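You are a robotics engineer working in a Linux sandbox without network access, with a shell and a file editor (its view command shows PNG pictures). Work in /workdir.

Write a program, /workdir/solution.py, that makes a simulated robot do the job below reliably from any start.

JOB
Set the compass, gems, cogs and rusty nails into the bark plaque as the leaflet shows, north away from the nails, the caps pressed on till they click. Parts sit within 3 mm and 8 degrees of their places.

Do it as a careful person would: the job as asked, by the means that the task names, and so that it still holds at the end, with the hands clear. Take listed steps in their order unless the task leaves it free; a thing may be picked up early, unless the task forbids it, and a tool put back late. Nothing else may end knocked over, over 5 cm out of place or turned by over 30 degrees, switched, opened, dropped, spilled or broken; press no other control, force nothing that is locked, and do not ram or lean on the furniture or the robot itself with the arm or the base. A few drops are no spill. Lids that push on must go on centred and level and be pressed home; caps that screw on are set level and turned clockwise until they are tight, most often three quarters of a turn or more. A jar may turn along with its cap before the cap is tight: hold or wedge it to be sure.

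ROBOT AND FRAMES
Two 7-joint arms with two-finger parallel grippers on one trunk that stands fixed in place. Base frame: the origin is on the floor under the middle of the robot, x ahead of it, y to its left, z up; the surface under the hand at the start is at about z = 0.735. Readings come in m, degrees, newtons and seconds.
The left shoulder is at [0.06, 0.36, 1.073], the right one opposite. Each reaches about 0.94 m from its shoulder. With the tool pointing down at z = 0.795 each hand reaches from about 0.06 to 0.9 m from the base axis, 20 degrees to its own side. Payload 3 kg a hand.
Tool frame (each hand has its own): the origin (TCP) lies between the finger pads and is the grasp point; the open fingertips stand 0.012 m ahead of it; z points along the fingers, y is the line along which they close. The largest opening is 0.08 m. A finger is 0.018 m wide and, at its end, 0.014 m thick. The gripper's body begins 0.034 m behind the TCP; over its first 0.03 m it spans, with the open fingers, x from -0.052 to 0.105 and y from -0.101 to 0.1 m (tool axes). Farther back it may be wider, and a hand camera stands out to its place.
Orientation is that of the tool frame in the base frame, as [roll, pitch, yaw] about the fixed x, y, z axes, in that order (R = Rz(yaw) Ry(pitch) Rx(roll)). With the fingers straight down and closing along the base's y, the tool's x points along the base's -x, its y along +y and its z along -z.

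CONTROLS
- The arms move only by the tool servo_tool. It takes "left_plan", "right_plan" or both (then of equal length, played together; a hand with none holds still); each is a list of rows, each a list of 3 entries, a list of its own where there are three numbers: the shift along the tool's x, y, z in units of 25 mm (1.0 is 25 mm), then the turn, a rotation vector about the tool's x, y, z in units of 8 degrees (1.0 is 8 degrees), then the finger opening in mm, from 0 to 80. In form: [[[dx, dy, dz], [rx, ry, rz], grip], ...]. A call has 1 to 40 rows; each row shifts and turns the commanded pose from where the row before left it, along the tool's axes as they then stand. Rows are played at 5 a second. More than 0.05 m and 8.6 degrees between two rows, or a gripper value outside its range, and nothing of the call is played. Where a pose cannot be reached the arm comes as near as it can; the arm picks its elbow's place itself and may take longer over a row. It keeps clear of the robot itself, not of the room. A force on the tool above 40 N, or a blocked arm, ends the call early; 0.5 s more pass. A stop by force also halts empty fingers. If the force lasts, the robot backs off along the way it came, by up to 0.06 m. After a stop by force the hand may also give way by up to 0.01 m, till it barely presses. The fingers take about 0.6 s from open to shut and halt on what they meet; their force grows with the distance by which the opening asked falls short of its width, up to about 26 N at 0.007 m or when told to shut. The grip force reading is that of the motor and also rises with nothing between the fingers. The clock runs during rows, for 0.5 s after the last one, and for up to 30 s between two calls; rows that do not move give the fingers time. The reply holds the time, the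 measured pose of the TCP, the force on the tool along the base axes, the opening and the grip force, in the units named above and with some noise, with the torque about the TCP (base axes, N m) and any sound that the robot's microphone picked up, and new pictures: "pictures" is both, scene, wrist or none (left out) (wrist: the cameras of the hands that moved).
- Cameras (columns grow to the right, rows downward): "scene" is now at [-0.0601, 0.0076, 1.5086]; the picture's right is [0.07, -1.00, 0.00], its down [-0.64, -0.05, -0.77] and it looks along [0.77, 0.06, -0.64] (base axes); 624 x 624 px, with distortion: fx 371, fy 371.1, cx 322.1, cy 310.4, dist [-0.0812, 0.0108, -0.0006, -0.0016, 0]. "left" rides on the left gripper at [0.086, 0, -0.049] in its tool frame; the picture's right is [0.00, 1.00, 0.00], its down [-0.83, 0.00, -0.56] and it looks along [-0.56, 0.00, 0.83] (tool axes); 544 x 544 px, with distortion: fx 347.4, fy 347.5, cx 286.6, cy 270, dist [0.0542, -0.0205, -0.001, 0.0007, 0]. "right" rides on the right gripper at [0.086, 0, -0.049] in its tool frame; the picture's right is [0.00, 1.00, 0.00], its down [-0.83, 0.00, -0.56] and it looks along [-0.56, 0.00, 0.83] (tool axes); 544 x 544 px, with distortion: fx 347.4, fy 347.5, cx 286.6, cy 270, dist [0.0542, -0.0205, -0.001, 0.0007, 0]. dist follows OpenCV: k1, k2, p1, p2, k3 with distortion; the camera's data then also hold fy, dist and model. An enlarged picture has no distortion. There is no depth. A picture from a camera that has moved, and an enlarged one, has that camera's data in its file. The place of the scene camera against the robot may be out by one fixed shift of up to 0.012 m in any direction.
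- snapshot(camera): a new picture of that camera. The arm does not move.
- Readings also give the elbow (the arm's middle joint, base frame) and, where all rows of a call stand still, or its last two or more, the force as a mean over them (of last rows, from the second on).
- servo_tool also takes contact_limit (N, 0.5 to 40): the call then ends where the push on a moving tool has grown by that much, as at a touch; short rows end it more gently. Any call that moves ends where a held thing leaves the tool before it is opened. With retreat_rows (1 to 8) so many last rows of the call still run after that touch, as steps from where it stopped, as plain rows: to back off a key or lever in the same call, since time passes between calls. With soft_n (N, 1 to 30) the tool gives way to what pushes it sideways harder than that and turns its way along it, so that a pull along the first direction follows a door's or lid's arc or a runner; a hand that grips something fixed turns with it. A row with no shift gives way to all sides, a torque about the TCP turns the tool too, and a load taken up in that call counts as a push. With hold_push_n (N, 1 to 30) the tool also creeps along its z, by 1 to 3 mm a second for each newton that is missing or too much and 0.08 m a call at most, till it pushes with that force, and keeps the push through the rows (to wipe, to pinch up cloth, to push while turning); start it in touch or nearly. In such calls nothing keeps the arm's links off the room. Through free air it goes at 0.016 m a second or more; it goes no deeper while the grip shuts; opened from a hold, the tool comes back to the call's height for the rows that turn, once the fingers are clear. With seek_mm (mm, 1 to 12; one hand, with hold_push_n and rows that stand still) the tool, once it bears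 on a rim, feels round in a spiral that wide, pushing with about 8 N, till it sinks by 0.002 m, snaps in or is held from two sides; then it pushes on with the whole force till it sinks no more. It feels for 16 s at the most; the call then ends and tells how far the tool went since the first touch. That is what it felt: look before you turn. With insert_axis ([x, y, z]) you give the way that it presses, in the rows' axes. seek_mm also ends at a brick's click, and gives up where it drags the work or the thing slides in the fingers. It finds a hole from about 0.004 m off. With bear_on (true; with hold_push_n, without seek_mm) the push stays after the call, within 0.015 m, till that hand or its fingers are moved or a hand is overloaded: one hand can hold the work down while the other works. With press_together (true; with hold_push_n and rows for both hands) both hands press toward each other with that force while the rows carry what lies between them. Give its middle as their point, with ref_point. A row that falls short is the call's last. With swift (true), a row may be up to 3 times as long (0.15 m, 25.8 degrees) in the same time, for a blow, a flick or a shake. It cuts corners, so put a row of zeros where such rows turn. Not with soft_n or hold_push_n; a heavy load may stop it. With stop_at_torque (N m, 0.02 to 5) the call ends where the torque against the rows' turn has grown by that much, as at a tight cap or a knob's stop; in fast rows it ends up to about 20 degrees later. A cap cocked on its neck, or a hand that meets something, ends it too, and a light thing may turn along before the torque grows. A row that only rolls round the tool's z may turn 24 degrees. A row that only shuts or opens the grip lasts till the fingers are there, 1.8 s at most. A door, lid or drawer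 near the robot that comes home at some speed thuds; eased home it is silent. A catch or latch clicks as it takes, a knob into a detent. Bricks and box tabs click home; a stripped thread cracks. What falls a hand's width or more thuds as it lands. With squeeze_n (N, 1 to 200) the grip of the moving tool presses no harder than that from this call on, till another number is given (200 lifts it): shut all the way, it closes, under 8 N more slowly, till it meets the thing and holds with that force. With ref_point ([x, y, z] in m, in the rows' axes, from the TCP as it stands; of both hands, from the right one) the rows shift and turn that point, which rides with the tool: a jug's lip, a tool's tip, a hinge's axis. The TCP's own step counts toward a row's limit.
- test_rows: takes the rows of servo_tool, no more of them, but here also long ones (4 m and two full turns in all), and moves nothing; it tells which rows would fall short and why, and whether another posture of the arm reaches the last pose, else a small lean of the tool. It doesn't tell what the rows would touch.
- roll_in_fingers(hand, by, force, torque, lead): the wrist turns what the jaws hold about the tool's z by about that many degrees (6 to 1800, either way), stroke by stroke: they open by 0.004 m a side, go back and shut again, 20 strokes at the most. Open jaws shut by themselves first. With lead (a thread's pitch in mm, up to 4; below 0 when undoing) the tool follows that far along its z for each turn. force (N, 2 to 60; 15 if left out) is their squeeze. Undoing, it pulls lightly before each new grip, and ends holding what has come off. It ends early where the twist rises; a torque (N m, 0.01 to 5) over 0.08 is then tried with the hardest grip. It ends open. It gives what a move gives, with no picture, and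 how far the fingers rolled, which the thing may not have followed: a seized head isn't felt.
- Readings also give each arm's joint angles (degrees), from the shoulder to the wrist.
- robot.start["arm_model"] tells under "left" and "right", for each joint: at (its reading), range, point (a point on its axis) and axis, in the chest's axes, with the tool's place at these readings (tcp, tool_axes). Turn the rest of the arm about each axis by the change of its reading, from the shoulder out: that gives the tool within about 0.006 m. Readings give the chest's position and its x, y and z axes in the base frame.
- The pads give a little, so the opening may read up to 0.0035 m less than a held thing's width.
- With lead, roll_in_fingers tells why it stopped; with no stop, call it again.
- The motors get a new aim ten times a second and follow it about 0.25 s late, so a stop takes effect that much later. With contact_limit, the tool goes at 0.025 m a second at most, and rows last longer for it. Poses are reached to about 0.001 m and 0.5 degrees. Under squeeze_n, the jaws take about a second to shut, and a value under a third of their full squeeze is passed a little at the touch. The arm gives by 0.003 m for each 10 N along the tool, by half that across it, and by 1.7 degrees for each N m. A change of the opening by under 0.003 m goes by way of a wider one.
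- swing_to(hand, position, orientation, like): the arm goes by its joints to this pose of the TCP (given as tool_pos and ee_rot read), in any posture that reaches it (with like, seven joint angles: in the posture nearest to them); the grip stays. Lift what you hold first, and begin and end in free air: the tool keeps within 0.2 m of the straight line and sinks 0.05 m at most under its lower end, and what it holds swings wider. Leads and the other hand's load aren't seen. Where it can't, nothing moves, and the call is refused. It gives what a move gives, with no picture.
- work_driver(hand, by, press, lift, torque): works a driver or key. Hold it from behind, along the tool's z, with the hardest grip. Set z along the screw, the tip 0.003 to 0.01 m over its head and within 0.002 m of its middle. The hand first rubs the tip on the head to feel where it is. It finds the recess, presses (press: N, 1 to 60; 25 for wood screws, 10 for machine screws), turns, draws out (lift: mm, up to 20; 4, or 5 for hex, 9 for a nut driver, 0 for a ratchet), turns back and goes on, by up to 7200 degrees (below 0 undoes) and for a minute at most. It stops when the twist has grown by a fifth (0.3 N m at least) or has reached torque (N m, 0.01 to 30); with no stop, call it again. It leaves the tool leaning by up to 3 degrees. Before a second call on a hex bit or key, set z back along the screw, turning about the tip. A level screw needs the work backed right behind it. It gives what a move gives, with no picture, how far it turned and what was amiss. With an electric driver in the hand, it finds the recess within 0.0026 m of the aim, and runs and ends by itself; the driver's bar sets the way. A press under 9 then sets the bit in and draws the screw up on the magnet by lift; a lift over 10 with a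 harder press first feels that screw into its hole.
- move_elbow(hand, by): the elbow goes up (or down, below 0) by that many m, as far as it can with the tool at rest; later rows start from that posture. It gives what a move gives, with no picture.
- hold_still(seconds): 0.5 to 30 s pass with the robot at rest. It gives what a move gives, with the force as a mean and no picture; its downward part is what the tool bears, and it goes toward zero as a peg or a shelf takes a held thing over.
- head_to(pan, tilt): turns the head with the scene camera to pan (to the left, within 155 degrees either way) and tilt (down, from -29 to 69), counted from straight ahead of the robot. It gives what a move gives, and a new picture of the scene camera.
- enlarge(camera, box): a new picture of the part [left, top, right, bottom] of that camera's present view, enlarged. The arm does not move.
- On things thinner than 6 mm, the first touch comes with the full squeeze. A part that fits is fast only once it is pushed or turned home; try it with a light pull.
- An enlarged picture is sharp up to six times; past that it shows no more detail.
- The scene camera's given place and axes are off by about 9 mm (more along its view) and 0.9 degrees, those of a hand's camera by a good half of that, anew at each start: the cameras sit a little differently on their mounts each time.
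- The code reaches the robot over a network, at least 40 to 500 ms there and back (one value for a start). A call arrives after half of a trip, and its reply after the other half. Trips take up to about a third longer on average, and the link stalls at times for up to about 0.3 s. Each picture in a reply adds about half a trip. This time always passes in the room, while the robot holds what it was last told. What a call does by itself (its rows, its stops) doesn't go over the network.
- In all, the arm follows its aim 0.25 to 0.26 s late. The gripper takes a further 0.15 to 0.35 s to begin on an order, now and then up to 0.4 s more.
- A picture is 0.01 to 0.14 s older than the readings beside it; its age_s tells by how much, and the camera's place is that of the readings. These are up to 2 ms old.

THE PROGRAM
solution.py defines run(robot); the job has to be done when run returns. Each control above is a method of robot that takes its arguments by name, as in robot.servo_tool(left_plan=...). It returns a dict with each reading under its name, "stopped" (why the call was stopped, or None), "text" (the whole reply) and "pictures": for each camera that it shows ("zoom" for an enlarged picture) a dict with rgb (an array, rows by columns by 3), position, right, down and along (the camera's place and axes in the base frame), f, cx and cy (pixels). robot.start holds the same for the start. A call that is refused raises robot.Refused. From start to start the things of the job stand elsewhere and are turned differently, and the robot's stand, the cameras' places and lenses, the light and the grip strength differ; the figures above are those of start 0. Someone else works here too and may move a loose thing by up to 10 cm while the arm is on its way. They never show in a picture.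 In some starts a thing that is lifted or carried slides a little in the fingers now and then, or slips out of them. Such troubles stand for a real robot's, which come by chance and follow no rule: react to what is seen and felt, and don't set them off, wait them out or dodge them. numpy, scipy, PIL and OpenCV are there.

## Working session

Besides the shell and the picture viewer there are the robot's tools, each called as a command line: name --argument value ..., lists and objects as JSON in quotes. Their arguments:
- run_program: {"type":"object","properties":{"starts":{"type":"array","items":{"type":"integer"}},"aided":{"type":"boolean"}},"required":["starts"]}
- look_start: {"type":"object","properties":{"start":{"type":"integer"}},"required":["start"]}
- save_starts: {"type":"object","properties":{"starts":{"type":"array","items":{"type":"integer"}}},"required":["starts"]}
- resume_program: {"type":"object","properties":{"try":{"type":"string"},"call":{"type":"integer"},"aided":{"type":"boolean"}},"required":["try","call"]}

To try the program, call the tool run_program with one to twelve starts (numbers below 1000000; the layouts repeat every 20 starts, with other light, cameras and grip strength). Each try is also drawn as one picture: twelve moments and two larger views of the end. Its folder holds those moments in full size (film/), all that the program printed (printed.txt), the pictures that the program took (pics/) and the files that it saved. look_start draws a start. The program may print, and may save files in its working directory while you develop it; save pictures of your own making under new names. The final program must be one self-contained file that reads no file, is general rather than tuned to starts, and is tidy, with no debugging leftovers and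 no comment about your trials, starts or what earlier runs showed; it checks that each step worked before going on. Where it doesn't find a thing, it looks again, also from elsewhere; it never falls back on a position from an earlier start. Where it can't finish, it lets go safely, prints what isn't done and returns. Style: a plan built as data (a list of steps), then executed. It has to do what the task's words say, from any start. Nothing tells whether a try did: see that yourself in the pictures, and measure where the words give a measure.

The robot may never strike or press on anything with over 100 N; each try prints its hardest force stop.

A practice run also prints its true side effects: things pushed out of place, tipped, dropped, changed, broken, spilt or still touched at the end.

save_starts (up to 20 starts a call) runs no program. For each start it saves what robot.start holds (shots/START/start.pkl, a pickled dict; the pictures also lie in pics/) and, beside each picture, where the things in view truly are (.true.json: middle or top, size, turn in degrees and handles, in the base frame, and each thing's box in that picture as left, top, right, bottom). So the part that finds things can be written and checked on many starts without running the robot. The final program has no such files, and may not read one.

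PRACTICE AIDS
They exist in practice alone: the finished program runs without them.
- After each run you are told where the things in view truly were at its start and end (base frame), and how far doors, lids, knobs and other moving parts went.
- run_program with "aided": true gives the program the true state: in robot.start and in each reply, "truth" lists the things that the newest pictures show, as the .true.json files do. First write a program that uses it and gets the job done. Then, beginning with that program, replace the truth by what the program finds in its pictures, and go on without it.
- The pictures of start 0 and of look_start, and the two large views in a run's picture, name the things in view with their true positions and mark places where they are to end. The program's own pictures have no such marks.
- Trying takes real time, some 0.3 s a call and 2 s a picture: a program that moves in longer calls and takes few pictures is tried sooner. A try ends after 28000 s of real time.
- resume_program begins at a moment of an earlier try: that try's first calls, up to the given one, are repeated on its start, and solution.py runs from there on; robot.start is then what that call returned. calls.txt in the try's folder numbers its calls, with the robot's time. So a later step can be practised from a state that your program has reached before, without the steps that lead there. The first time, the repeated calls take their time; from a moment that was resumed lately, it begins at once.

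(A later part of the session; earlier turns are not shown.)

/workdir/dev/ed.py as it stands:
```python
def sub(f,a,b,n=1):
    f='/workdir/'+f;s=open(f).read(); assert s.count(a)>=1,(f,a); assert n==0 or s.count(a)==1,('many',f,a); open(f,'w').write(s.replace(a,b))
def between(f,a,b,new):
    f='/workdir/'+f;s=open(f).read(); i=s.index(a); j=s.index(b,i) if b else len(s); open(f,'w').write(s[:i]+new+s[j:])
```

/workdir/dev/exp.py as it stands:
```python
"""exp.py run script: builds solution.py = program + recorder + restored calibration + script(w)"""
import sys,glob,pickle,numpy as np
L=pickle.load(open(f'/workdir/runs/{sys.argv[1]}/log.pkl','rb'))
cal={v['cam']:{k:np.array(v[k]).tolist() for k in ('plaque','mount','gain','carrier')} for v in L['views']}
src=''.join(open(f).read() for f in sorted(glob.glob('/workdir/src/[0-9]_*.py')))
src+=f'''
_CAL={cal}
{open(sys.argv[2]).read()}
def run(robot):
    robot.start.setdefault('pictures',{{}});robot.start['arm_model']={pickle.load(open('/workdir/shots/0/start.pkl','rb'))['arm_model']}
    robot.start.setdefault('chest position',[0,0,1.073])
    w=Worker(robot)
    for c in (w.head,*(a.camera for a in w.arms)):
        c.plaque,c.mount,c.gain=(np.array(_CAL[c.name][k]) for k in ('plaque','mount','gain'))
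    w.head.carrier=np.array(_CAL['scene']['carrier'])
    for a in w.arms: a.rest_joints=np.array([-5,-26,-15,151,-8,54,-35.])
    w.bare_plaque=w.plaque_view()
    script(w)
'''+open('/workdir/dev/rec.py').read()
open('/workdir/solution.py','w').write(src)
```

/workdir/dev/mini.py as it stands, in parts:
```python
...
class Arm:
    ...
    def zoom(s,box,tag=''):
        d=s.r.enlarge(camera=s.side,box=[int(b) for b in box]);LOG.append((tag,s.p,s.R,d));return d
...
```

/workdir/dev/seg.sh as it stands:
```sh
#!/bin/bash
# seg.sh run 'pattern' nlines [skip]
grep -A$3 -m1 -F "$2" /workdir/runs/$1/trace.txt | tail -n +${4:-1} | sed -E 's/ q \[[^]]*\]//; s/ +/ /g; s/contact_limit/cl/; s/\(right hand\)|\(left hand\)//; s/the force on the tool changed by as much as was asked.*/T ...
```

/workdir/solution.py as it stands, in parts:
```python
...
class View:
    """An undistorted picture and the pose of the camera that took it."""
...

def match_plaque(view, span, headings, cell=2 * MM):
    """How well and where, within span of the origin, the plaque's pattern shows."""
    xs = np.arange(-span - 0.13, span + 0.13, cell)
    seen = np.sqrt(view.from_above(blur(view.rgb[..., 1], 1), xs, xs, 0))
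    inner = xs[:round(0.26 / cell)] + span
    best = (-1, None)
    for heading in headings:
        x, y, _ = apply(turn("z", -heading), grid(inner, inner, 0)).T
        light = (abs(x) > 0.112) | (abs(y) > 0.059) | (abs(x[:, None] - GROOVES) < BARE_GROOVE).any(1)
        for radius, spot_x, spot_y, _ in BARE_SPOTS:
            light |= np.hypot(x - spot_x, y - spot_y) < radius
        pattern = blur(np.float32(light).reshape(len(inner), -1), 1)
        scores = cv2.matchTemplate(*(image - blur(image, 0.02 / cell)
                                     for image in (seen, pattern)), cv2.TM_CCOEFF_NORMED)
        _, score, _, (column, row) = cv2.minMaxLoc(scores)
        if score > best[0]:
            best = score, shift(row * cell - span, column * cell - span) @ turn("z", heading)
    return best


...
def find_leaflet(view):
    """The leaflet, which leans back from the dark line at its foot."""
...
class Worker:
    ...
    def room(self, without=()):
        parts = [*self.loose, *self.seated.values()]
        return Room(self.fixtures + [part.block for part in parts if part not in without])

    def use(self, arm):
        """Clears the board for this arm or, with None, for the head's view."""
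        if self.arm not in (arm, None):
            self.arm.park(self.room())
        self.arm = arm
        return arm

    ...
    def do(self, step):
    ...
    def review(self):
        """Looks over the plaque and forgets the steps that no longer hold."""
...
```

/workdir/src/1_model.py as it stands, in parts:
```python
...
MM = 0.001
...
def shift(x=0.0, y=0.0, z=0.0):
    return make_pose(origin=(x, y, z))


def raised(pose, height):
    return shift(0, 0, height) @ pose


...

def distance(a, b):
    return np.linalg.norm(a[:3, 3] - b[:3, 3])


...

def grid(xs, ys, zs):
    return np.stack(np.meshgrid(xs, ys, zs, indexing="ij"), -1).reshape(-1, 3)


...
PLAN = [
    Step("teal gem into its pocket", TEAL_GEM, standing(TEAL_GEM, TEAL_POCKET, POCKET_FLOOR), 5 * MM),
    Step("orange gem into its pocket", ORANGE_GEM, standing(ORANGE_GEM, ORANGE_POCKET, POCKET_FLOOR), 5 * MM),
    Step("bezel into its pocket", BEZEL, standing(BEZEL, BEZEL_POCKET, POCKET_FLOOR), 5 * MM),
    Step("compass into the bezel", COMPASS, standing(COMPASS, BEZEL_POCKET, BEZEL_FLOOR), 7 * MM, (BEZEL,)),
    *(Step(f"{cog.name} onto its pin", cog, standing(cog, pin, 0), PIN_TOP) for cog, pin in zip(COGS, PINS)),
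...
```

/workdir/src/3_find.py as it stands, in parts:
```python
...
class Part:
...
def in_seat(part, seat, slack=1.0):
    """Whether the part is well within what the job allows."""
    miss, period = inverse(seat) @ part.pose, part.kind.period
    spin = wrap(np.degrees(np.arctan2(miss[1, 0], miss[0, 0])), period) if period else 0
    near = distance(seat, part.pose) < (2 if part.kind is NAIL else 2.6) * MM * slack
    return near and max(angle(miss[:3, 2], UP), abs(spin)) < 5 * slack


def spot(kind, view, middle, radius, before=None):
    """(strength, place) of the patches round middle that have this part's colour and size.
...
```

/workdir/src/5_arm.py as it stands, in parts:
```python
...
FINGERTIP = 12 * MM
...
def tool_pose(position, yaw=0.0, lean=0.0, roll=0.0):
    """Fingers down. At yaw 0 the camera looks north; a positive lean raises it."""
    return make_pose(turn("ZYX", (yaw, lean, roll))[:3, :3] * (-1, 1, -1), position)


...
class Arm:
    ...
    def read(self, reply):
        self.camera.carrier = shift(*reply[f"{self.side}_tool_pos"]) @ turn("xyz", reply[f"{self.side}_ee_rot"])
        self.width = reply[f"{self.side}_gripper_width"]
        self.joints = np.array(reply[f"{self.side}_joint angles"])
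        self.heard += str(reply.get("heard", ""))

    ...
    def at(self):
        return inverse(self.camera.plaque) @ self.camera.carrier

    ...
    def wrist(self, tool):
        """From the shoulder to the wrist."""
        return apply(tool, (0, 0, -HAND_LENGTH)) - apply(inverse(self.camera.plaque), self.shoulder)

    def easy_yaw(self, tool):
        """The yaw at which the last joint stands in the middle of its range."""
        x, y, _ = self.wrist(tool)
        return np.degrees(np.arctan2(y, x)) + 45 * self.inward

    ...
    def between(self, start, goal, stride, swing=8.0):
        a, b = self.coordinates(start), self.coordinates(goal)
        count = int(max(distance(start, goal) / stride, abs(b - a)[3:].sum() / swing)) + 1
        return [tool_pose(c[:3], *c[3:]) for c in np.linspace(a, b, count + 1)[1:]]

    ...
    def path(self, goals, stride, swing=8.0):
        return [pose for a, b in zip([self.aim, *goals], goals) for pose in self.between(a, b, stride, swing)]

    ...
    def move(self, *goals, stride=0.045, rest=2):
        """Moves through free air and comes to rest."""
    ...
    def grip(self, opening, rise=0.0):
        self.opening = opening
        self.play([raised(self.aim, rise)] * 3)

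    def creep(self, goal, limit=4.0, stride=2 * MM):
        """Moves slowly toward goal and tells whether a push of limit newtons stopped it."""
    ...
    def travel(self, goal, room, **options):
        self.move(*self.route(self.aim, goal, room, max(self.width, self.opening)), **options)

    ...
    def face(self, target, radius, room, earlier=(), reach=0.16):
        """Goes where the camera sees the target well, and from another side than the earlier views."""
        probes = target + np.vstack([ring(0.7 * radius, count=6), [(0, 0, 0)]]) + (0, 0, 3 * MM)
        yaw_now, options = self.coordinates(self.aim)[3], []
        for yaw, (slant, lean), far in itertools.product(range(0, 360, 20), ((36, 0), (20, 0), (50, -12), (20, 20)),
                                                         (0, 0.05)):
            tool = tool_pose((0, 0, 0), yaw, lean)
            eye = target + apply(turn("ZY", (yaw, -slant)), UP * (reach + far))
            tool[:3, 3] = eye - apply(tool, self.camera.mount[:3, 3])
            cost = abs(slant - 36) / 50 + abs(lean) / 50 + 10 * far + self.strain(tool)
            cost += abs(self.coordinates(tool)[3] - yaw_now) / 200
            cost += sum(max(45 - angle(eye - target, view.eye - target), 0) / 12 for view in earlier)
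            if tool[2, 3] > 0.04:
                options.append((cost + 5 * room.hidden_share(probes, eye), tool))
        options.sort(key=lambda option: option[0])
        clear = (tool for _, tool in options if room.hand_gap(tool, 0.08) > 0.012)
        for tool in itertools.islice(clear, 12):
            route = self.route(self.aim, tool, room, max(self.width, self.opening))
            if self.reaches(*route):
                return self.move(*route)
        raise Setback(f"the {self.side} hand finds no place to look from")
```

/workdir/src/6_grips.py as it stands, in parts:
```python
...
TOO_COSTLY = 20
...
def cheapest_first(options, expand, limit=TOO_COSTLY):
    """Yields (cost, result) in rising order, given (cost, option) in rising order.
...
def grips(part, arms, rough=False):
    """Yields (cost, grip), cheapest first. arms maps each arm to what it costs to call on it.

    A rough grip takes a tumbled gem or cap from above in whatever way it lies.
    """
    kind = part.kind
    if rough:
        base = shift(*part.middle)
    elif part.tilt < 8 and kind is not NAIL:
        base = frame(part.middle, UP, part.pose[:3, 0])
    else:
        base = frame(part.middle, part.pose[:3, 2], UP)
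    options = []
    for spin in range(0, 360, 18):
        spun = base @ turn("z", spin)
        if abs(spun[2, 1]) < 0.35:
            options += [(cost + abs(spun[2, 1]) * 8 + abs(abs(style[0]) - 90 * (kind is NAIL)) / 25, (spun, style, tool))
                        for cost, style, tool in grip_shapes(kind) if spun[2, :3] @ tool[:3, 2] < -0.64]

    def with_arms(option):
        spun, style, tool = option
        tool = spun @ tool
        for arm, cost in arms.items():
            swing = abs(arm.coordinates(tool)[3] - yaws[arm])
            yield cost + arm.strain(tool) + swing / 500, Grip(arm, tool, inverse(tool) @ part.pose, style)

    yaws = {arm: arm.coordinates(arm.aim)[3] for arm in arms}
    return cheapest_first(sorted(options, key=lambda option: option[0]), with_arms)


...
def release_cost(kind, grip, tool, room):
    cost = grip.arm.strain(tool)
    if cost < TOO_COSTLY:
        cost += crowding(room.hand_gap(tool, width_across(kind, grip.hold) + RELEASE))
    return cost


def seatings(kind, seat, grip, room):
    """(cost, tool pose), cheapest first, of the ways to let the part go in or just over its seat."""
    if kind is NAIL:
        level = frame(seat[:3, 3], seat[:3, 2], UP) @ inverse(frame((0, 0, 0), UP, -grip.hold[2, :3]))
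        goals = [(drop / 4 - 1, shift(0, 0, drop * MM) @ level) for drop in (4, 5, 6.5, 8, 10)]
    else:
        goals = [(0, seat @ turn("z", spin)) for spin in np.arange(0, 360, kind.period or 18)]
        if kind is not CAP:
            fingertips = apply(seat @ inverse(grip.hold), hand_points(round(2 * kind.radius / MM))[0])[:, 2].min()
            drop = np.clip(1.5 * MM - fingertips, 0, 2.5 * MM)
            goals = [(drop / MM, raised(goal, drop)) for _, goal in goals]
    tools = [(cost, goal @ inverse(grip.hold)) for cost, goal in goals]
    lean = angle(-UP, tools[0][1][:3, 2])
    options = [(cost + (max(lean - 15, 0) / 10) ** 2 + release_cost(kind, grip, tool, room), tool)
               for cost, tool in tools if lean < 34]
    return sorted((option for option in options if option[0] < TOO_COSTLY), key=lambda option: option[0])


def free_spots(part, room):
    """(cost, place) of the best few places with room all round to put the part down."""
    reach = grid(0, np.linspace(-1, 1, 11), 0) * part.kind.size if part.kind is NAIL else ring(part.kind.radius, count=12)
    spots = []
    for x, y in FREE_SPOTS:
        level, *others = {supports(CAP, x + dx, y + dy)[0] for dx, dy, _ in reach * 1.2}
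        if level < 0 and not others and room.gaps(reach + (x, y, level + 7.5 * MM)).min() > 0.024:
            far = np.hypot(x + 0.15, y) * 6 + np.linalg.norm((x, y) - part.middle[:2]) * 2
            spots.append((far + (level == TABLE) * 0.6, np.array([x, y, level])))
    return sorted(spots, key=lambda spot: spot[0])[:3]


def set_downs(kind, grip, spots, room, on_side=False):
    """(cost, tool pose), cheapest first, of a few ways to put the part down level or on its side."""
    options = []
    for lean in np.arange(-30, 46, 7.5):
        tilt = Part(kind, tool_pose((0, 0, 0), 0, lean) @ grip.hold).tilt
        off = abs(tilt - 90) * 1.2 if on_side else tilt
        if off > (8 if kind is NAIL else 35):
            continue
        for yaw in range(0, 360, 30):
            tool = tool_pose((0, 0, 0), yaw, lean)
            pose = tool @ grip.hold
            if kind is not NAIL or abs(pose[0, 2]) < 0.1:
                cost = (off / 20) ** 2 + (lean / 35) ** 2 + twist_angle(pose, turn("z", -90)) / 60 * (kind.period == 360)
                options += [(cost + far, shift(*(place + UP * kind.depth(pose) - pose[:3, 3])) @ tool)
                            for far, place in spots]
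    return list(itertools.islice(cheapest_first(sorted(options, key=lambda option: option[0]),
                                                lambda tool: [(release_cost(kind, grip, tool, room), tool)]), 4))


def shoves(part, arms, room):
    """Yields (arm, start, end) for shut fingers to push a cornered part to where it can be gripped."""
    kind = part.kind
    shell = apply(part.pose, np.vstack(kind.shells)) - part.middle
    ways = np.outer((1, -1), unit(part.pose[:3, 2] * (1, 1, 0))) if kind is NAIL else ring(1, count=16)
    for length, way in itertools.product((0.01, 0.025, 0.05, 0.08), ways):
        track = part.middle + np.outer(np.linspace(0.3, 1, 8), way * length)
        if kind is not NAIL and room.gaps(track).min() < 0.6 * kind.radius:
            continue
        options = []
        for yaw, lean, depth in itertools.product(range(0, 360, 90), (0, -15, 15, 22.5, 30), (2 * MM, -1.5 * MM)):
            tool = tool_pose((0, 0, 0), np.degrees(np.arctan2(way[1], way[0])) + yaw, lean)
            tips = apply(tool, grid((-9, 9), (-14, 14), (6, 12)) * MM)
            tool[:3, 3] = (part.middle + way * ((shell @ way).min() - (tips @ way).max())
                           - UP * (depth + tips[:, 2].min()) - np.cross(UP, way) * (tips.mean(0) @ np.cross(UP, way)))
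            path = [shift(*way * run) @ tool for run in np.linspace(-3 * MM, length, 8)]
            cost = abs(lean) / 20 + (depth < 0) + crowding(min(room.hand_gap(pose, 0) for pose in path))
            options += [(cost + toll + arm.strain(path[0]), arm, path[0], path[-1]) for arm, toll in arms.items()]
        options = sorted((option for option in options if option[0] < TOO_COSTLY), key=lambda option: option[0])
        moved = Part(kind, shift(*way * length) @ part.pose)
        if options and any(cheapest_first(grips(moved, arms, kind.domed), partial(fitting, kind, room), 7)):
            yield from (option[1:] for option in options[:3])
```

```bash
cd /workdir; dev/seg.sh 016_start4 'attempt' 160 | grep -v '^ \. .* {} ' | cut -c1-170
```

```text
> attempt ======== cap onto the pin of the small cog #0 t=0 call=7
< survey 
 nail [-22.9 200. -4. ] T0 yaw-89 s0.84
 nail [ 27.9 201. -7. ] T1 yaw-89 s0.84
 nail [ 75.8 200.9 -7. ] T1 yaw-89 s0.83
 cap [181.6 -31. -31.7] T122 yaw-122 s0.71 [4.1s z6]
 id cap [183.2 -31.5 -32.4] T99 yaw-145 s0.80 | err [ 1.2 -0.5 -0.4] T118 yaw162.0 [0.6s z7]
 id cap [183. -30.8 -31.8] T121 yaw-121 s0.77 | err [1. 0.2 0.2] T118 yaw162.0 [0.9s z8]
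 id cap [182.9 -30.9 -31.8] T120 yaw-122 s0.75 | err [0.9 0.1 0.2] T118 yaw162.0 [1.9s z9]
< choose left [ 179. -30.9 -22.5 -180. 22.5 0. ] style (22.5, 2.5, 0.0) open 27 direct=False [4.9s z9]
 . 534.6 l se 7 {'cl': 5} [0.8447, 0.0454, 0.7679] [-179.7, -22.3, -1.0] w 0.0275 F [-0.1, 0.5, -0.7]
 . 536.6 l se 7 {'cl': 5} [0.8517, 0.0451, 0.7526] [-179.8, -22.8, -1.0] w 0.0275 F [-0.1, -0.6, 1.7]
 . 540.3 l se 7 {'cl': 10} [0.8514, 0.0448, 0.7716] [-179.8, -22.3, -0.9] w 0.0158 F [-0.4, -0.2, 1.2]
< held_fit cap [181.6 -30.4 13.1] T114 yaw-98 s0.65 | err [-1.4 0.6 -0.9] T105 yaw161.0 moved [-1.9 0.3 -0.2] 13.3deg [0.1s z11]
> put_down 
 . 549.1 l se 6 {'cl': 4} [0.5617, -0.0399, 0.7742] [-179.9, 14.9, 89.7] w 0.0158 F [0.0, 0.5, 0.1]
 . 550.9 l se 6 {'cl': 3} [0.5621, -0.0393, 0.7685] [-179.9, 14.9, 89.7] w 0.0158 F [-0.2, 0.5, 0.4] stopped in row 6 : TOUCH
 . 554.4 l se 6 {'cl': 8} [0.5614, -0.0398, 0.7837] [-179.9, 14.9, 89.7] w 0.023 F [-0.2, 0.4, -0.3]
> attempt ======== cap onto the pin of the small cog #1 t=555.8 call=35
 id cap [-107.2 -113.6 -14.7] T93 yaw-34 s0.82 | err [-0.2 -0.6 0.3] T90 yaw-115.0 [0.3s z12]
 id cap [-107.3 -113.4 -14. ] T91 yaw-35 s0.82 | err [-0.3 -0.4 1. ] T90 yaw-115.0 [0.5s z13]
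 id cap [-107.5 -113.5 -14.4] T90 yaw-173 s0.76 | err [-0.5 -0.5 0.6] T90 yaw-115.0 [0.5s z14]
< choose left [-107.5 -113.5 -6.8 -72. 0. 0. ] style (0.0, 0.0, 0.0) open 27 direct=False [9.0s z14]
 . 584.0 l se 7 {'cl': 5} [0.565, -0.0367, 0.7845] [-179.5, -0.3, 107.2] w 0.0276 F [-1.1, 1.4, 0.0]
 . 586.0 l se 7 {'cl': 5} [0.5654, -0.036, 0.767] [-179.5, -0.3, 107.2] w 0.0276 F [-0.8, 0.4, 0.3]
 . 589.6 l se 7 {'cl': 10} [0.5652, -0.0364, 0.7861] [-179.5, -0.4, 107.2] w 0.0166 F [-0.2, -0.3, 0.3]
< held_fit cap [-105.6 -114.1 29.9] T90 yaw-60 s0.67 | err [ 0.4 -1.1 -0.1] T82 yaw-130.0 moved [-0.2 0.6 -0.3] 0.2deg [0.1s z16]
> put_down 
 . 595.7 l se 6 {'cl': 4} [0.5619, -0.0416, 0.772] [-179.9, 0.0, 89.8] w 0.0166 F [0.4, -0.4, -0.7]
 . 597.5 l se 7 {'cl': 3} [0.5619, -0.0416, 0.7667] [-179.9, 0.0, 89.8] w 0.0166 F [-0.5, 0.2, 0.7] stopped in row 6 : TOUCH
 . 600.8 l se 6 {'cl': 8} [0.5612, -0.0414, 0.7828] [-179.9, 0.0, 89.8] w 0.0236 F [-0.4, 0.1, -0.8]
> attempt ======== cap onto the pin of the small cog #2 t=602.2 call=62
 id cap [-107.3 -118.3 -15. ] T93 yaw-42 s0.82 | err [ 0.7 -0.3 -0. ] T90 yaw-130.0 [0.2s z17]
 id cap [-107.5 -117.7 -14.2] T90 yaw160 s0.78 | err [0.5 0.3 0.8] T90 yaw-130.0 [0.5s z18]
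 id cap [-107.5 -117.8 -14.3] T90 yaw59 s0.78 | err [0.5 0.2 0.7] T90 yaw-130.0 [0.6s z19]
< choose left [-107.5 -117.8 -6.7 -72. 0. 0. ] style (0.0, 0.0, 0.0) open 27 direct=False [10.0s z19]
 . 635.0 l se 7 {'cl': 5} [0.5639, -0.0406, 0.784] [-179.9, -0.1, 106.8] w 0.0273 F [-0.2, 0.0, -0.6]
 . 637.0 l se 7 {'cl': 5} [0.5642, -0.0407, 0.7657] [-179.9, -0.1, 106.8] w 0.0273 F [0.1, -0.8, -0.2]
 . 640.7 l se 7 {'cl': 10} [0.5646, -0.0405, 0.7856] [-179.9, 0.0, 106.8] w 0.0165 F [0.3, -0.6, 0.7]
< held_fit cap [-105.8 -118.5 31.7] T90 yaw60 s0.75 | err [ 0.2 -0.5 -0.3] T86 yaw-139.0 moved [-0.3 0.6 -0.5] 0.1deg [0.1s z21]
> put_down 
 . 646.8 l se 6 {'cl': 4} [0.5614, -0.0409, 0.769] [179.9, -0.1, 89.8] w 0.0165 F [0.5, 0.8, -0.4]
 . 648.5 l se 7 {'cl': 3} [0.562, -0.041, 0.7654] [179.9, -0.1, 89.8] w 0.0165 F [0.3, -0.4, -0.1] stopped in row 5 : TOUCH
 . 651.9 l se 6 {'cl': 8} [0.5614, -0.0412, 0.7809] [179.9, -0.1, 89.3] w 0.0234 F [0.5, -0.1, -0.2]
> attempt ======== cap onto the pin of the small cog #3 t=653.4 call=90
 id cap [-110.2 -118.5 -14.9] T90 yaw-124 s0.80 | err [ 0.8 -0.5 0.1] T87 yaw-155.0 [0.3s z22]
 id cap [-110.2 -118.4 -14.7] T89 yaw146 s0.83 | err [ 0.8 -0.4 0.3] T87 yaw-155.0 [0.3s z23]
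 id cap [-110.3 -118.3 -14.6] T87 yaw129 s0.78 | err [ 0.7 -0.3 0.4] T87 yaw-155.0 [0.5s z24]
< choose right [-107. -123. -5.7 -54.9 49.6 0. ] style (-37.5, 2.5, 3.0) open 23 direct=False [8.0s z24]
 . 685.6 r se 7 {'cl': 5} [0.5721, -0.0582, 0.7809] [179.8, -48.2, 124.6] w 0.0227 F [-0.2, 0.4, -0.2]
 . 687.6 r se 7 {'cl': 5} [0.5639, -0.0479, 0.7691] [179.8, -48.2, 124.6] w 0.0227 F [-0.9, 0.0, 0.2]
 . 691.2 r se 7 {'cl': 10} [0.5641, -0.0477, 0.7894] [179.8, -48.2, 124.6] w 0.014 F [-0.1, -0.2, -0.2]
< held_fit cap [-111.2 -118.5 30.6] T86 yaw127 s0.74 | err [-0.2 -0.5 -0.4] T88 yaw-157.0 moved [-0.2 -0.3 -0.4] 0.1deg [0.1s z26]
> put_down 
 . 700.7 r se 6 {'cl': 4} [0.5556, -0.0469, 0.7749] [-179.7, 22.5, -150.0] w 0.0139 F [0.6, 1.0, 0.0]
 . 702.4 r se 6 {'cl': 3} [0.5552, -0.0465, 0.7695] [-179.7, 22.5, -150.0] w 0.0139 F [-1.1, -0.2, 0.1] stopped in row 6 : TOUCH
 . 705.9 r se 6 {'cl': 8} [0.5545, -0.0468, 0.7854] [-179.7, 22.5, -150.0] w 0.0209 F [0.5, -0.4, -0.3]
> attempt ======== cap onto the pin of the small cog #4 t=707.3 call=118
 id cap [-113.2 -120.5 -15.6] T0 yaw0 s0.83 | err [-0.2 -0.5 -0.6] T0 yaw-136.0 [0.1s z27]
 id cap [-113. -120.3 -15.8] T0 yaw0 s0.75 | err [-0. -0.3 -0.8] T0 yaw-136.0 [0.5s z28]
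< choose right [-113. -120.3 -8.2 90. 0. 0. ] style (0.0, 0.0, 0.0) open 23 direct=True [0.1s z28]
 . 718.9 r se 7 {'cl': 5} [0.5582, -0.0432, 0.7849] [-179.8, -0.2, -89.9] w 0.0229 F [0.0, -0.2, -0.4]
 . 720.9 r se 7 {'cl': 5} [0.5577, -0.044, 0.7667] [-179.8, -0.2, -89.9] w 0.0229 F [-0.2, -0.1, -0.2]
 . 724.6 r se 7 {'cl': 10} [0.5578, -0.0442, 0.7873] [-179.8, -0.2, -89.9] w 0.0143 F [-0.2, 1.1, -0.1]
< held_fit cap [-113.7 -121.9 30.7] T0 yaw-0 s0.72 | err [ 0.3 -1.9 0.7] T0 yaw-136.0 moved [ 1.5 -0.3 -1.9] 0.6deg [0.2s z30]
< plaque_drift [-0. 0.] -0.00 [0.0s z31]
> put_down 
 . 730.3 r se 6 {'cl': 4} [0.5605, -0.0415, 0.7712] [-179.8, -0.2, -89.9] w 0.0143 F [0.2, 0.2, 0.5]
 . 732.2 r se 7 {'cl': 3} [0.5609, -0.0413, 0.7662] [-179.8, -0.2, -89.9] w 0.0143 F [0.8, 0.3, -0.8] stopped in row 6 : TOUCH
 . 735.6 r se 6 {'cl': 8} [0.5604, -0.0416, 0.7827] [-179.8, -0.2, -89.9] w 0.0212 F [0.0, 0.0, 0.3]
> attempt ======== cap onto the pin of the small cog #5 t=737.1 call=141
 id cap [-110.8 -117.5 -15.6] T0 yaw0 s0.83 | err [ 0.2 -0.5 -0.6] T0 yaw-136.0 [0.1s z32]
 id cap [-110.8 -117.5 -15.4] T0 yaw0 s0.80 | err [ 0.2 -0.5 -0.4] T0 yaw-136.0 [0.4s z33]
< choose right [-110.8 -117.5 -7.8 90. 0. 0. ] style (0.0, 0.0, 0.0) open 23 direct=True [0.1s z33]
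 . 748.9 r se 7 {'cl': 5} [0.5601, -0.0416, 0.7859] [-179.7, -0.2, -90.1] w 0.0223 F [0.5, 0.5, -0.5]
 . 750.9 r se 7 {'cl': 5} [0.5603, -0.0416, 0.7684] [-179.7, -0.2, -90.1] w 0.0223 F [0.1, 0.2, 0.8]
 . 754.6 r se 7 {'cl': 10} [0.5602, -0.0408, 0.7872] [-179.7, -0.2, -90.1] w 0.0142 F [-0.2, 0.2, -0.1]
< held_fit cap [-111.4 -115.9 28.8] T0 yaw0 s0.72 | err [ 0.6 0.1 -0.2] T0 yaw-137.0 moved [-0.1 -0.3 -0.3] 0.2deg [0.1s z35]
< plaque_drift [-0. 0.] -0.01 [0.0s z36]
> insert [-17.4 -38.2 23. 90. 0.3 -0.4]
< held_fit cap [-18.8 -37.3 42.5] T0 yaw0 s0.65 | err [ 0.2 -0.3 -0.5] T1 yaw-137.0 moved [ 0.1 -0.1 -0. ] 0.2deg [0.1s z37]
 . 760.9 r se 5 {'cl': 4} [0.6529, 0.0381, 0.8126] [-179.3, -0.8, -90.1] w 0.0142 F [-0.3, 0.7, -1.1]
 . 762.4 r se 4 {'cl': 4} [0.6532, 0.038, 0.8077] [-179.3, -0.8, -90.1] w 0.0142 F [-0.3, -0.2, 0.8]
 . 764.2 r se 7 {'cl': 4} [0.6543, 0.0373, 0.7997] [-179.3, -0.8, -90.1] w 0.0142 F [-0.1, -1.2, 0.6] stopped in row 6 : TOUCH
< insert [-17.6 -38.1 24.9 90. 0.8 -0.7] [0.2s z37]
 . 766.4 r se 8 {'cl': 16} [0.6541, 0.0372, 0.7986] [-179.1, -0.9, -90.2] w 0.0142 F [-2.9, -5.0, 14.0] heard: snap
 . 770.5 r se 6 {'cl': 8} [0.6535, 0.0384, 0.8077] [-179.3, -0.8, -90.1] w 0.0211 F [0.7, -0.7, 0.1]
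END t 772.0 cpu 49.661599543 zooms 38
```

```bash
cd /workdir/dev && python3 - <<'E'
from ed import *
between('src/6_grips.py','    return list(itertools.islice(cheapest_first(sorted(options, key=lambda option: option[0]),','def shoves','''
    def with_room(tool):
        cost = release_cost(kind, grip, tool, room)
        if on_side and cost < TOO_COSTLY:       # the next grip will come slantwise over its top
            pose = tool @ grip.hold
            slantwise = tool_pose(pose[:3, 3], heading(pose[:3, 2]), 48) @ shift(0, 0, -FINGERTIP)
            cost += release_cost(kind, grip, raised(slantwise, 2 * MM), room)
        yield cost, tool

    return list(itertools.islice(cheapest_first(by_cost(options), with_room), 4))


''')
sub('src/1_model.py','def distance(a, b):','''def heading(vector):
    return np.degrees(np.arctan2(vector[1], vector[0]))


def distance(a, b):''')
sub('src/1_model.py','def grid(xs','''def by_cost(options):
    """The options, tuples that begin with a cost, cheapest first."""
    return sorted(options, key=lambda option: option[0])


def grid(xs''')
sub('src/6_grips.py','sorted(options, key=lambda option: option[0])','by_cost(options)',0)
sub('src/6_grips.py','sorted((option for option in options if option[0] < TOO_COSTLY), key=lambda option: option[0])','by_cost(option for option in options if option[0] < TOO_COSTLY)',0)
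sub('src/6_grips.py','sorted(spots, key=lambda spot: spot[0])','by_cost(spots)')
sub('src/6_grips.py','np.degrees(np.arctan2(way[1], way[0]))','heading(way)')
sub('src/5_arm.py','''        options.sort(key=lambda option: option[0])
        clear = (tool for _, tool in options if''','''        clear = (tool for _, tool in by_cost(options) if''')
sub('src/5_arm.py','''        x, y, _ = self.wrist(tool)
        return np.degrees(np.arctan2(y, x)) + 45''','''        return heading(self.wrist(tool)) + 45''')
sub('src/3_find.py','np.degrees(np.arctan2(miss[1, 0], miss[0, 0]))','heading(miss[:3, 0])')
import re
for f in ('2_vision','3_find','4_room'):
    p=f'/workdir/src/{f}.py';s=open(p).read();s=re.sub(r'\bheading\b(?!\()','yaw',s).replace('headings','yaws');open(p,'w').write(s)
E
cat > e_nail.py <<'E'
def script(w):
    w.arm=w.arms[0] if w.arms[0].at[2,3]<.2 else w.arms[1]
    for st in PLAN[:10]: w.seated[st]=Part(st.kind,st.seat,1)
    a=w.use(w.arms[1]);room=w.room()
    for x,y0,y1 in ((-.071,-.096,-.0875),(-.092,-.09,-.081)):
        a.opening=0;t=tool_pose((x,y0,.009),-90)
        a.travel(raised(t,.04),room);a.creep(t,4,.004);a.creep(shift(0,y1-y0)@t,3);a.move(raised(a.aim,.04))
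    w.use(None)
    w.first_views=[View(dict(rgb=cv2.imdecode(np.frombuffer(bytes.fromhex(h),np.uint8),1)[...,::-1],f=f,cx=cx,cy=cy),w.head.pose,w.head.gain) for h,f,cx,cy in _FIRST]
    w.bare_plaque=w.first_views.pop()
    w.fixtures.append(find_leaflet(w.first_views[1]))
    for st in PLAN: w.seated[st]=Part(st.kind,st.seat,1)
    for _ in range(2):
        w.review();print([s.name for s in PLAN if s not in w.seated])
        for st in PLAN: w.do(st)
E
python3 - <<'E'
from ed import *
sub('dev/exp.py',"src=''.join","""import os
fs=sorted(glob.glob(f'/workdir/runs/{sys.argv[1]}/pics/*zoom.png'),key=lambda f:int(os.path.basename(f).split('_')[0]))
first=[(open(fs[v['i']],'rb').read().hex(),v['f'],v['cx'],v['cy']) for v in L['views'][2:6]] if '_FIRST' in open(sys.argv[2]).read() else []
src=''.join""")
sub('dev/exp.py',"_CAL={cal}","_CAL={cal}\n_FIRST={first}")
E
python3 exp.py 012_start0 e_nail.py; ls -la ../solution.py
```

```text
-rw-r--r-- 1 agent agent 3697110 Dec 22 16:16 ../solution.py
```

resume_program --try "012_start0" --call 390 --aided true

```text
start 0: the program ran to its end; ended at 665 s after 22 calls; force stops 0; side effects: none; picture: runs/017_start0/film.png
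truly, at the start (base frame, m): brass bezel middle [0.47, -0.092, 0.756], turned 40.0 degrees; large compass middle [0.754, -0.263, 0.761], turned -65.0 degrees; teal resin gem middle [0.663, -0.136, 0.762], turned 168.0 degrees; orange resin gem middle [0.744, -0.094, 0.762], turned -89.0 degrees; large brass cog middle [0.466, 0.079, 0.75], turned 22.0 degrees; medium copper cog middle [0.594, -0.094, 0.757], turned 135.0 degrees; small steel cog middle [0.483, -0.219, 0.757], turned 64.0 degrees; long rusty nail middle [0.602, 0.225, 0.768], turned -90.0 degrees; long rusty nail middle [0.65, 0.225, 0.768], turned -90.0 degrees; long rusty nail middle [0.698, 0.225, 0.768], turned -90.0 degrees; black dome cap middle [0.433, -0.024, 0.742], turned 26.0 degrees; black dome cap middle [0.596, 0.125, 0.76], turned -129.0 degrees; black dome cap middle [0.544, 0.122, 0.76], turned 124.0 degrees; bark plaque middle [0.622, 0.025, 0.772], turned -90.0 degrees; plaque work board middle [0.627, 0.025, 0.751], turned -90.0 degrees; blue work t-shirt middle [0.629, 0.551, 0.785], its own corners (two of the hem, then the upper outer ends) [[0.586, 0.453, 0.741], [0.605, 0.485, 0.74], [0.669, 0.455, 0.769], [0.654, 0.455, 0.743]], the middle of its top edge [0.651, 0.61, 0.818], 12% lying open
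truly, at the end (base frame, m): brass bezel middle [0.694, 0.013, 0.776], turned 15.0 degrees; large compass middle [0.693, 0.014, 0.784], turned -90.0 degrees; teal resin gem middle [0.681, 0.062, 0.779], turned 169.0 degrees; orange resin gem middle [0.651, -0.015, 0.779], turned -88.0 degrees; large brass cog middle [0.63, 0.053, 0.779], turned -90.0 degrees; medium copper cog middle [0.621, 0.014, 0.779], turned -90.0 degrees; small steel cog middle [0.605, -0.013, 0.779], turned 70.0 degrees; long rusty nail middle [0.552, 0.024, 0.775], turned -90.0 degrees; long rusty nail middle [0.53, 0.03, 0.775], turned 90.0 degrees; long rusty nail middle [0.572, 0.028, 0.775], turned 90.0 degrees; black dome cap middle [0.621, 0.014, 0.79], turned 25.0 degrees; black dome cap middle [0.63, 0.053, 0.79], turned -123.0 degrees; black dome cap middle [0.606, -0.013, 0.79], turned 126.0 degrees; bark plaque middle [0.622, 0.025, 0.772], turned -90.0 degrees; plaque work board middle [0.627, 0.025, 0.751], turned -90.0 degrees; plaque leaflet middle [0.895, 0.05, 0.868], turned -91.0 degrees
[]
[]
```

```bash
cd /workdir; dev/seg.sh 017_start0 'review' 260 | grep -v '^ \. .* {} ' | cut -c1-170 | head -90
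```

```text
> review =========
< plaque_drift [0.4 0.1] 0.01 [0.1s z1]
< seated_fit teal gem [59.8 37.8 4. ] T0 yaw-90 s0.72 off [1.4 0.7 0. ] ok=True [0.1s z1]
< seated_fit orange gem [ 29.9 -40.3 4. ] T0 yaw-90 s0.70 off [1.5 0.5 0. ] ok=True [0.0s z1]
< seated_fit compass [ 71.6 -11.1 8.8] T2 yaw-90 s0.71 off [-0.8 0.7 -0. ] ok=True [0.0s z1]
< seated_fit cap [ 9. 28.3 14.4] T0 yaw-90 s0.76 off [0.6 0.2 0. ] ok=True [0.0s z1]
< seated_fit cap [ 0.1 -11.4 14.3] T0 yaw-90 s0.76 off [ 0.7 -0.1 -0.1] ok=True [0.0s z1]
< seated_fit cap [-15.8 -38.6 14.4] T0 yaw-90 s0.89 off [ 0.8 -0.2 0. ] ok=True [0.0s z1]
< seated_fit nail [-70.2 -1.3 -0. ] T1 yaw-89 s0.61 off [ 0.3 1.6 -0. ] ok=True [0.0s z1]
< seated_fit nail [-49.9 0.5 -0. ] T0 yaw90 s0.54 off [-0.3 -2.7 -0. ] ok=False [0.0s z1]
< seated_fit nail [-49.4 3.2 0.1] T0 yaw90 s0.68 | err [0.6 0.2 0.1] T0 yaw90.0 off [0.2 0.1 0.1] ok=True [0.1s z2]
< seated_fit nail [-92.3 4.8 0. ] T1 yaw90 s0.63 | err [-0.3 -0.2 0. ] T0 yaw90.0 off [-0.7 1.7 0. ] ok=True [0.0s z2]
> review =========
< plaque_drift [ 0.5 -0. ] 0.03 [0.0s z3]
< seated_fit teal gem [59.9 37.7 4. ] T0 yaw-90 s0.74 | err [ 0.9 0.7 -0. ] T0 yaw169.0 off [1.4 0.7 0. ] ok=True [0.1s z3]
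< seated_fit orange gem [ 30. -40.5 4. ] T0 yaw-90 s0.74 | err [ 1. -0.5 -0. ] T0 yaw-88.0 off [1.5 0.5 0. ] ok=True [0.0s z3]
< seated_fit compass [ 71.5 -11.4 8.8] T2 yaw-89 s0.70 | err [ 0.5 -0.4 -0.2] T0 yaw-90.0 off [-1. 0.6 -0. ] ok=True [0.0s z3]
< seated_fit cap [ 9. 28.2 14.4] T1 yaw-90 s0.78 | err [ 1. 0.2 -0.6] T0 yaw-123.0 off [0.6 0.2 0. ] ok=True [0.0s z3]
< seated_fit cap [ 0.1 -11.6 14.3] T0 yaw-90 s0.77 | err [ 1.1 -0.6 -0.7] T0 yaw25.0 off [ 0.6 -0.1 -0.1] ok=True [0.0s z3]
< seated_fit cap [-15.8 -38.8 14.4] T0 yaw-90 s0.86 | err [ 0.2 -0.8 -0.6] T0 yaw126.0 off [ 0.7 -0.2 0. ] ok=True [0.0s z3]
< seated_fit nail [-69.7 -1.4 0. ] T1 yaw-89 s0.64 | err [ 0.3 -0.4 0. ] T0 yaw-90.0 off [0.8 1.7 0. ] ok=True [0.0s z3]
< seated_fit nail [-49.5 0.2 0. ] T0 yaw89 s0.52 | err [ 0.5 -2.8 0. ] T0 yaw90.0 off [ 0.1 -2.8 0. ] ok=False [0.0s z3]
< seated_fit nail [-49.8 3.3 0. ] T0 yaw90 s0.69 | err [0.2 0.3 0. ] T0 yaw90.0 off [-0.3 0.4 0. ] ok=True [0.1s z4]
< seated_fit nail [-92.2 4.6 0.1] T0 yaw90 s0.67 | err [-0.2 -0.4 0.1] T0 yaw90.0 off [-0.7 1.7 0.1] ok=True [0.0s z4]
END t 664.8 cpu 2.317162133 zooms 5
```

```bash
cd /workdir; dev/seg.sh 017_start0 'snapshot' 11 4
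```

```text
 . 634.8 l se 17 {} [0.5527, -0.0693, 0.8211] [180.0, -0.4, 90.0] w 0.0 F [-0.7, -0.1, -0.6]
 . 637.7 l se 11 {'cl': 4} [0.5525, -0.0689, 0.7818] [179.9, -0.4, 90.0] w 0.0 F [0.0, -0.3, -0.8]
 . 639.6 l se 6 {'cl': 3} [0.5519, -0.0605, 0.7816] [180.0, -0.4, 90.0] w 0.0 F [-0.1, 0.8, -0.3]
 . 640.9 l se 3 {} [0.5524, -0.06, 0.8214] [179.9, -0.4, 90.0] w 0.0 F [0.0, 0.1, -0.3]
 . 642.2 l se 3 {} [0.5318, -0.0629, 0.8216] [179.9, -0.4, 90.0] w 0.0 F [-0.3, 0.2, 0.6]
 . 645.1 l se 11 {'cl': 4} [0.5309, -0.0631, 0.7817] [180.0, -0.4, 90.0] w 0.0 F [0.5, 0.4, -0.2]
 . 647.0 l se 6 {'cl': 3} [0.5309, -0.0542, 0.7822] [179.9, -0.4, 90.0] w 0.0 F [1.0, -0.1, -0.2]
 . 648.3 l se 3 {} [0.5311, -0.054, 0.8218] [179.9, -0.4, 90.0] w 0.0 F [0.4, 0.4, -0.4]
 . 652.1 l se 15 {} [0.4209, 0.5007, 1.0304] [180.0, 0.2, 160.3] w 0.0 F [-0.1, -0.1, -0.9]
```

```bash
cd /workdir/dev; sed -i 's/-.0875/-.0825/; s/-.081)/-.076)/' e_nail.py; python3 exp.py 012_start0 e_nail.py
```

```text
(no output)
```

resume_program --try "012_start0" --call 390 --aided true

```text
start 0: the program ran to its end; ended at 1863 s after 348 calls; force stops 0; side effects: none; picture: runs/018_start0/film.png
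truly, at the start (base frame, m): brass bezel middle [0.47, -0.092, 0.756], turned 40.0 degrees; large compass middle [0.754, -0.263, 0.761], turned -65.0 degrees; teal resin gem middle [0.663, -0.136, 0.762], turned 168.0 degrees; orange resin gem middle [0.744, -0.094, 0.762], turned -89.0 degrees; large brass cog middle [0.466, 0.079, 0.75], turned 22.0 degrees; medium copper cog middle [0.594, -0.094, 0.757], turned 135.0 degrees; small steel cog middle [0.483, -0.219, 0.757], turned 64.0 degrees; long rusty nail middle [0.602, 0.225, 0.768], turned -90.0 degrees; long rusty nail middle [0.65, 0.225, 0.768], turned -90.0 degrees; long rusty nail middle [0.698, 0.225, 0.768], turned -90.0 degrees; black dome cap middle [0.433, -0.024, 0.742], turned 26.0 degrees; black dome cap middle [0.596, 0.125, 0.76], turned -129.0 degrees; black dome cap middle [0.544, 0.122, 0.76], turned 124.0 degrees; bark plaque middle [0.622, 0.025, 0.772], turned -90.0 degrees; plaque work board middle [0.627, 0.025, 0.751], turned -90.0 degrees; blue work t-shirt middle [0.629, 0.551, 0.785], its own corners (two of the hem, then the upper outer ends) [[0.586, 0.453, 0.741], [0.605, 0.485, 0.74], [0.669, 0.455, 0.769], [0.654, 0.455, 0.743]], the middle of its top edge [0.651, 0.61, 0.818], 12% lying open
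truly, at the end (base frame, m): brass bezel middle [0.694, 0.013, 0.776], turned 14.0 degrees; large compass middle [0.693, 0.013, 0.784], turned -91.0 degrees; teal resin gem middle [0.681, 0.062, 0.779], turned 169.0 degrees; orange resin gem middle [0.65, -0.016, 0.779], turned -89.0 degrees; large brass cog middle [0.63, 0.053, 0.779], turned -91.0 degrees; medium copper cog middle [0.621, 0.014, 0.779], turned -91.0 degrees; small steel cog middle [0.605, -0.013, 0.779], turned 70.0 degrees; long rusty nail middle [0.552, 0.024, 0.775], turned -91.0 degrees; long rusty nail middle [0.53, 0.037, 0.775], turned 89.0 degrees; long rusty nail middle [0.572, 0.03, 0.775], turned 89.0 degrees; black dome cap middle [0.621, 0.014, 0.79], turned 25.0 degrees; black dome cap middle [0.631, 0.053, 0.79], turned -124.0 degrees; black dome cap middle [0.605, -0.013, 0.79], turned 125.0 degrees; folded blue t-shirt middle [0.664, -0.524, 0.764], turned -89.0 degrees; folded blue t-shirt middle [0.681, -0.519, 0.744], turned -91.0 degrees; blue work t-shirt middle [0.629, 0.551, 0.785], its own corners (two of the hem, then the upper outer ends) [[0.586, 0.453, 0.741], [0.605, 0.485, 0.74], [0.669, 0.455, 0.769], [0.654, 0.455, 0.743]], the middle of its top edge [0.651, 0.61, 0.818], 12% lying open
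['nail into the middle groove', 'nail into the south groove']
nail into the middle groove: the fingers met something on the way to the nail
nail into the south groove: the nail cannot be found
['nail into the south groove']
nail into the south groove: the nail cannot be found
```

```bash
cd /workdir; dev/seg.sh 018_start0 'review' 260 | grep -v '^ \. .* {} \|seated_fit [^n]' | cut -c1-170 | head -70
```

```text
> review =========
< plaque_drift [0.4 0.1] 0.02 [0.1s z1]
< seated_fit nail [-70.3 3.2 0. ] T1 yaw-89 s0.65 off [0.3 6.2 0. ] ok=False [0.0s z1]
< seated_fit nail [-70.6 2.8 0. ] T0 yaw-90 s0.69 | err [-0.6 -1.2 0. ] T0 yaw-90.0 off [-0.1 5.7 0. ] ok=False [0.1s z2]
< plaque_drift None [0.0s z3]
< seated_fit nail [-70.6 3.1 -0. ] T0 yaw-90 s0.68 | err [-0.6 -0.9 -0. ] T0 yaw-90.0 off [ 0. 6. -0.] ok=False [0.1s z4]
< plaque_drift [0.4 0.2] 0.01 [0.0s z5]
< seated_fit nail [-70.6 3.1 -0. ] T0 yaw-90 s0.67 | err [-0.6 -0.9 -0. ] T0 yaw-90.0 off [ 0. 5.9 -0. ] ok=False [0.1s z6]
< plaque_drift [0.3 0.2] -0.02 [0.0s z7]
< seated_fit nail [-49.8 0.4 0. ] T0 yaw89 s0.52 | err [ 0.2 -2.6 0. ] T0 yaw90.0 off [-0.1 -2.8 0. ] ok=False [0.0s z7]
< seated_fit nail [-49.2 2.9 0. ] T0 yaw90 s0.67 | err [ 0.8 -0.1 0. ] T0 yaw90.0 off [ 0.4 -0.4 0. ] ok=True [0.1s z8]
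< seated_fit nail [-92.1 8.2 -0. ] T0 yaw90 s0.61 | err [-0.1 -2.8 -0. ] T0 yaw90.0 off [-0.4 5. -0. ] ok=False [0.0s z8]
< seated_fit nail [-92.7 5.9 0. ] T0 yaw90 s0.49 | err [-0.7 -5.1 0. ] T0 yaw90.0 off [-1. 2.6 0. ] ok=False [0.1s z9]
< plaque_drift [0.2 0.2] 0.02 [0.0s z10]
< seated_fit nail [-91.9 10.9 -0.4] T0 yaw90 s0.65 | err [ 0.1 -0.1 -0.4] T0 yaw90.0 off [-0.1 7.7 -0.4] ok=False [0.1s z11]
< plaque_drift [0.3 0.1] 0.01 [0.0s z12]
< seated_fit nail [-91.7 8.3 -0.2] T0 yaw90 s0.50 | err [ 0.3 -2.7 -0.2] T0 yaw90.0 off [-0.1 5.2 -0.2] ok=False [0.1s z13]
< plaque_drift None [0.0s z14]
> attempt ======== nail into the middle groove #0 t=679.2 call=41
< survey 
 nail [-73.4 2.9 3. ] T0 yaw-90 s0.70 | err [-3.4 -1.1 3. ] T0 yaw-90.0
 nail [-92.3 10.5 0. ] T0 yaw90 s0.61 | err [-0.3 -0.5 0. ] T0 yaw90.0 [58.5s z17]
 id nail [-91.9 11.5 0.1] T0 yaw90 s0.75 | err [0.1 0.5 0.1] T0 yaw90.0 [0.6s z18]
 id nail [-91.8 11.5 -0.1] T0 yaw90 s0.74 | err [ 0.2 0.5 -0.1] T0 yaw90.0 [11.5s z19]
< choose left [-91.8 72.5 8.4 -90. -0. 0. ] style (90.0, 0.0, 61.0) open 14 direct=False [6.5s z19]
 . 745.9 l se 7 {'cl': 5} [0.5309, 0.0995, 0.7995] [179.9, -0.2, 90.0] w 0.0133 F [0.5, -0.9, 0.2]
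 . 747.8 l se 7 {'cl': 5} [0.5316, 0.0994, 0.7881] [179.9, -0.3, 90.0] w 0.0133 F [-0.2, 1.2, 0.8] stopped in row 6 : TOUCH
! attempt the fingers met something on the way to the nail
> let_go 
 . 752.3 l se 6 {'cl': 8} [0.5313, 0.0995, 0.8038] [179.9, -0.3, 90.0] w 0.0201 F [-0.5, 0.1, 0.1]
 . 758.5 l sw 0 {'hand': 'left', 'position': [0.41999999999999993, 0.5000000000000001, 1.0299999999999998], 'orientation': [180.0, 0.0, 160.00000000000003], 'like': [-5.0
< survey 
 nail [-73.8 3.6 3. ] T0 yaw-90 s0.75 | err [-2.8 -0.4 3. ] T30 yaw-90.0
 nail [-91.1 10.6 0. ] T0 yaw91 s0.63 | err [ 0.9 -0.4 0. ] T0 yaw90.0 [56.5s z23]
> attempt ======== nail into the middle groove #1 t=758.5 call=66
 id nail [-91.5 11.1 0. ] T0 yaw90 s0.77 | err [0.5 0.1 0. ] T0 yaw90.0 [0.6s z24]
 id nail [-70.8 3.9 0.4] T0 yaw-90 s0.75 | err [ 0.2 -0.1 0.4] T30 yaw-90.0 [13.1s z25]
< choose NONE [15.8s z25]
> shove 
 . 834.8 l se 7 {'cl': 4} [0.5508, 0.1215, 0.8016] [180.0, -0.1, 179.3] w 0.0001 F [-0.7, 0.2, -0.7]
 . 836.7 l se 6 {'cl': 4} [0.5512, 0.1215, 0.7871] [180.0, -0.1, 179.3] w 0.0001 F [-0.6, 0.1, 0.6]
 . 840.3 l se 15 {'cl': 3} [0.5505, 0.0979, 0.7874] [180.0, -0.1, 179.3] w 0.0001 F [0.4, 0.4, 0.2] stopped in row 14 : TOUCH
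< shove nail [-71.7 -19.3 -0.2] T0 yaw-90 s0.75 | err [-1.7 -3.3 -0.2] T30 yaw-90.0 [7.9s z25]
> attempt ======== nail into the middle groove #2 t=842.4 call=78
 id nail [-70.1 -16.9 0.1] T0 yaw-89 s0.77 | err [-0.1 -0.9 0.1] T30 yaw-90.0 [0.7s z26]
 id nail [-69.5 -16.5 -0.4] T0 yaw-90 s0.75 | err [ 0.5 -0.5 -0.4] T30 yaw-90.0 [11.2s z27]
< choose left [-69. -82.5 8.2 -89.5 -0.1 0. ] style (-90.0, 0.0, 66.0) open 14 direct=True [9.5s z27]
 . 874.8 l se 7 {'cl': 5} [0.5522, -0.0573, 0.7977] [179.8, -0.3, 90.5] w 0.0133 F [0.3, -0.2, -0.4]
 . 876.9 l se 7 {'cl': 5} [0.5523, -0.0578, 0.7799] [179.8, -0.3, 90.4] w 0.0133 F [-0.8, -1.6, 0.5]
 . 880.7 l se 7 {'cl': 10} [0.5514, -0.0569, 0.7989] [179.7, -0.2, 90.4] w 0.0058 F [0.2, -0.1, 0.1]
< held_fit nail [-70.5 -30.5 43. ] T0 yaw-90 s0.62 | err [ 0.5 -14.5 0. ] T30 yaw-90.0 moved [-14.5 0.2 -0.1] 0.1deg [0.1s z29]
< plaque_drift [ 0.6 -0.4] 0.26 [0.0s z30]
> insert [-70.3 -55.6 16.8 -89.7 0.2 0. ]
< held_fit nail [-70.9 -3.6 30.3] T0 yaw-90 s0.53 | err [ 1.1 -14.6 0.3] T30 yaw-90.0 moved [-0. 0. -0.1] 0.1deg [0.1s z31]
 . 886.9 l se 5 {'cl': 4} [0.5506, -0.0305, 0.7984] [179.7, -0.5, 89.9] w 0.0058 F [0.8, 0.3, -0.4]
 . 888.4 l se 4 {'cl': 4} [0.5506, -0.0302, 0.7931] [179.7, -0.5, 89.9] w 0.0058 F [0.8, 0.0, -0.2]
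 . 889.9 l se 4 {'cl': 4} [0.5519, -0.0305, 0.7906] [179.8, -0.5, 90.0] w 0.0058 F [1.6, 0.7, -0.5] stopped in row 4 : TOUCH
< insert [-69.7 -55.7 16.5 -89.8 0.5 0.2] [0.1s z31]
 . 893.5 l se 6 {'cl': 8} [0.5514, -0.0302, 0.8071] [179.7, -0.5, 90.0] w 0.0128 F [0.0, -0.6, 0.0]
< seated_fit nail [-71. -0.5 0.1] T0 yaw-90 s0.51 | err [ 0. -11.5 0.1] T30 yaw-90.0 off [-0.6 3.2 0.1] ok=False [0.1s z32]
< plaque_drift [-0.4 -0.8] 0.14 [0.0s z33]
< seated_fit nail [-71.2 0.5 -0.2] T0 yaw-90 s0.43 | err [ -0.2 -10.5 -0.2] T30 yaw-90.0 off [ 0.3 4.5 -0.2] ok=False [0.1s z34]
< plaque_drift [-0.4 -0.7] 0.03 [0.0s z35]
< seated_fit nail [-71.3 0.9 -0.2] T0 yaw-90 s0.42 | err [ -0.3 -10.1 -0.2] T30 yaw-90.0 off [ 0.2 4.7 -0.2] ok=False [0.1s z36]
< plaque_drift [-0.5 -0.8] 0.10 [0.0s z37]
> attempt ======== nail into the middle groove #3 t=908.0 call=115
 id nail [-71. 10.3 -0.1] T0 yaw-90 s0.74 | err [ 0. -0.7 -0.1] T30 yaw-90.0 [0.6s z38]
 id nail [-71. 10.7 -0.2] T0 yaw-90 s0.77 | err [-0. -0.3 -0.2] T30 yaw-90.0 [14.4s z39]
< choose NONE [17.5s z39]
> shove 
```

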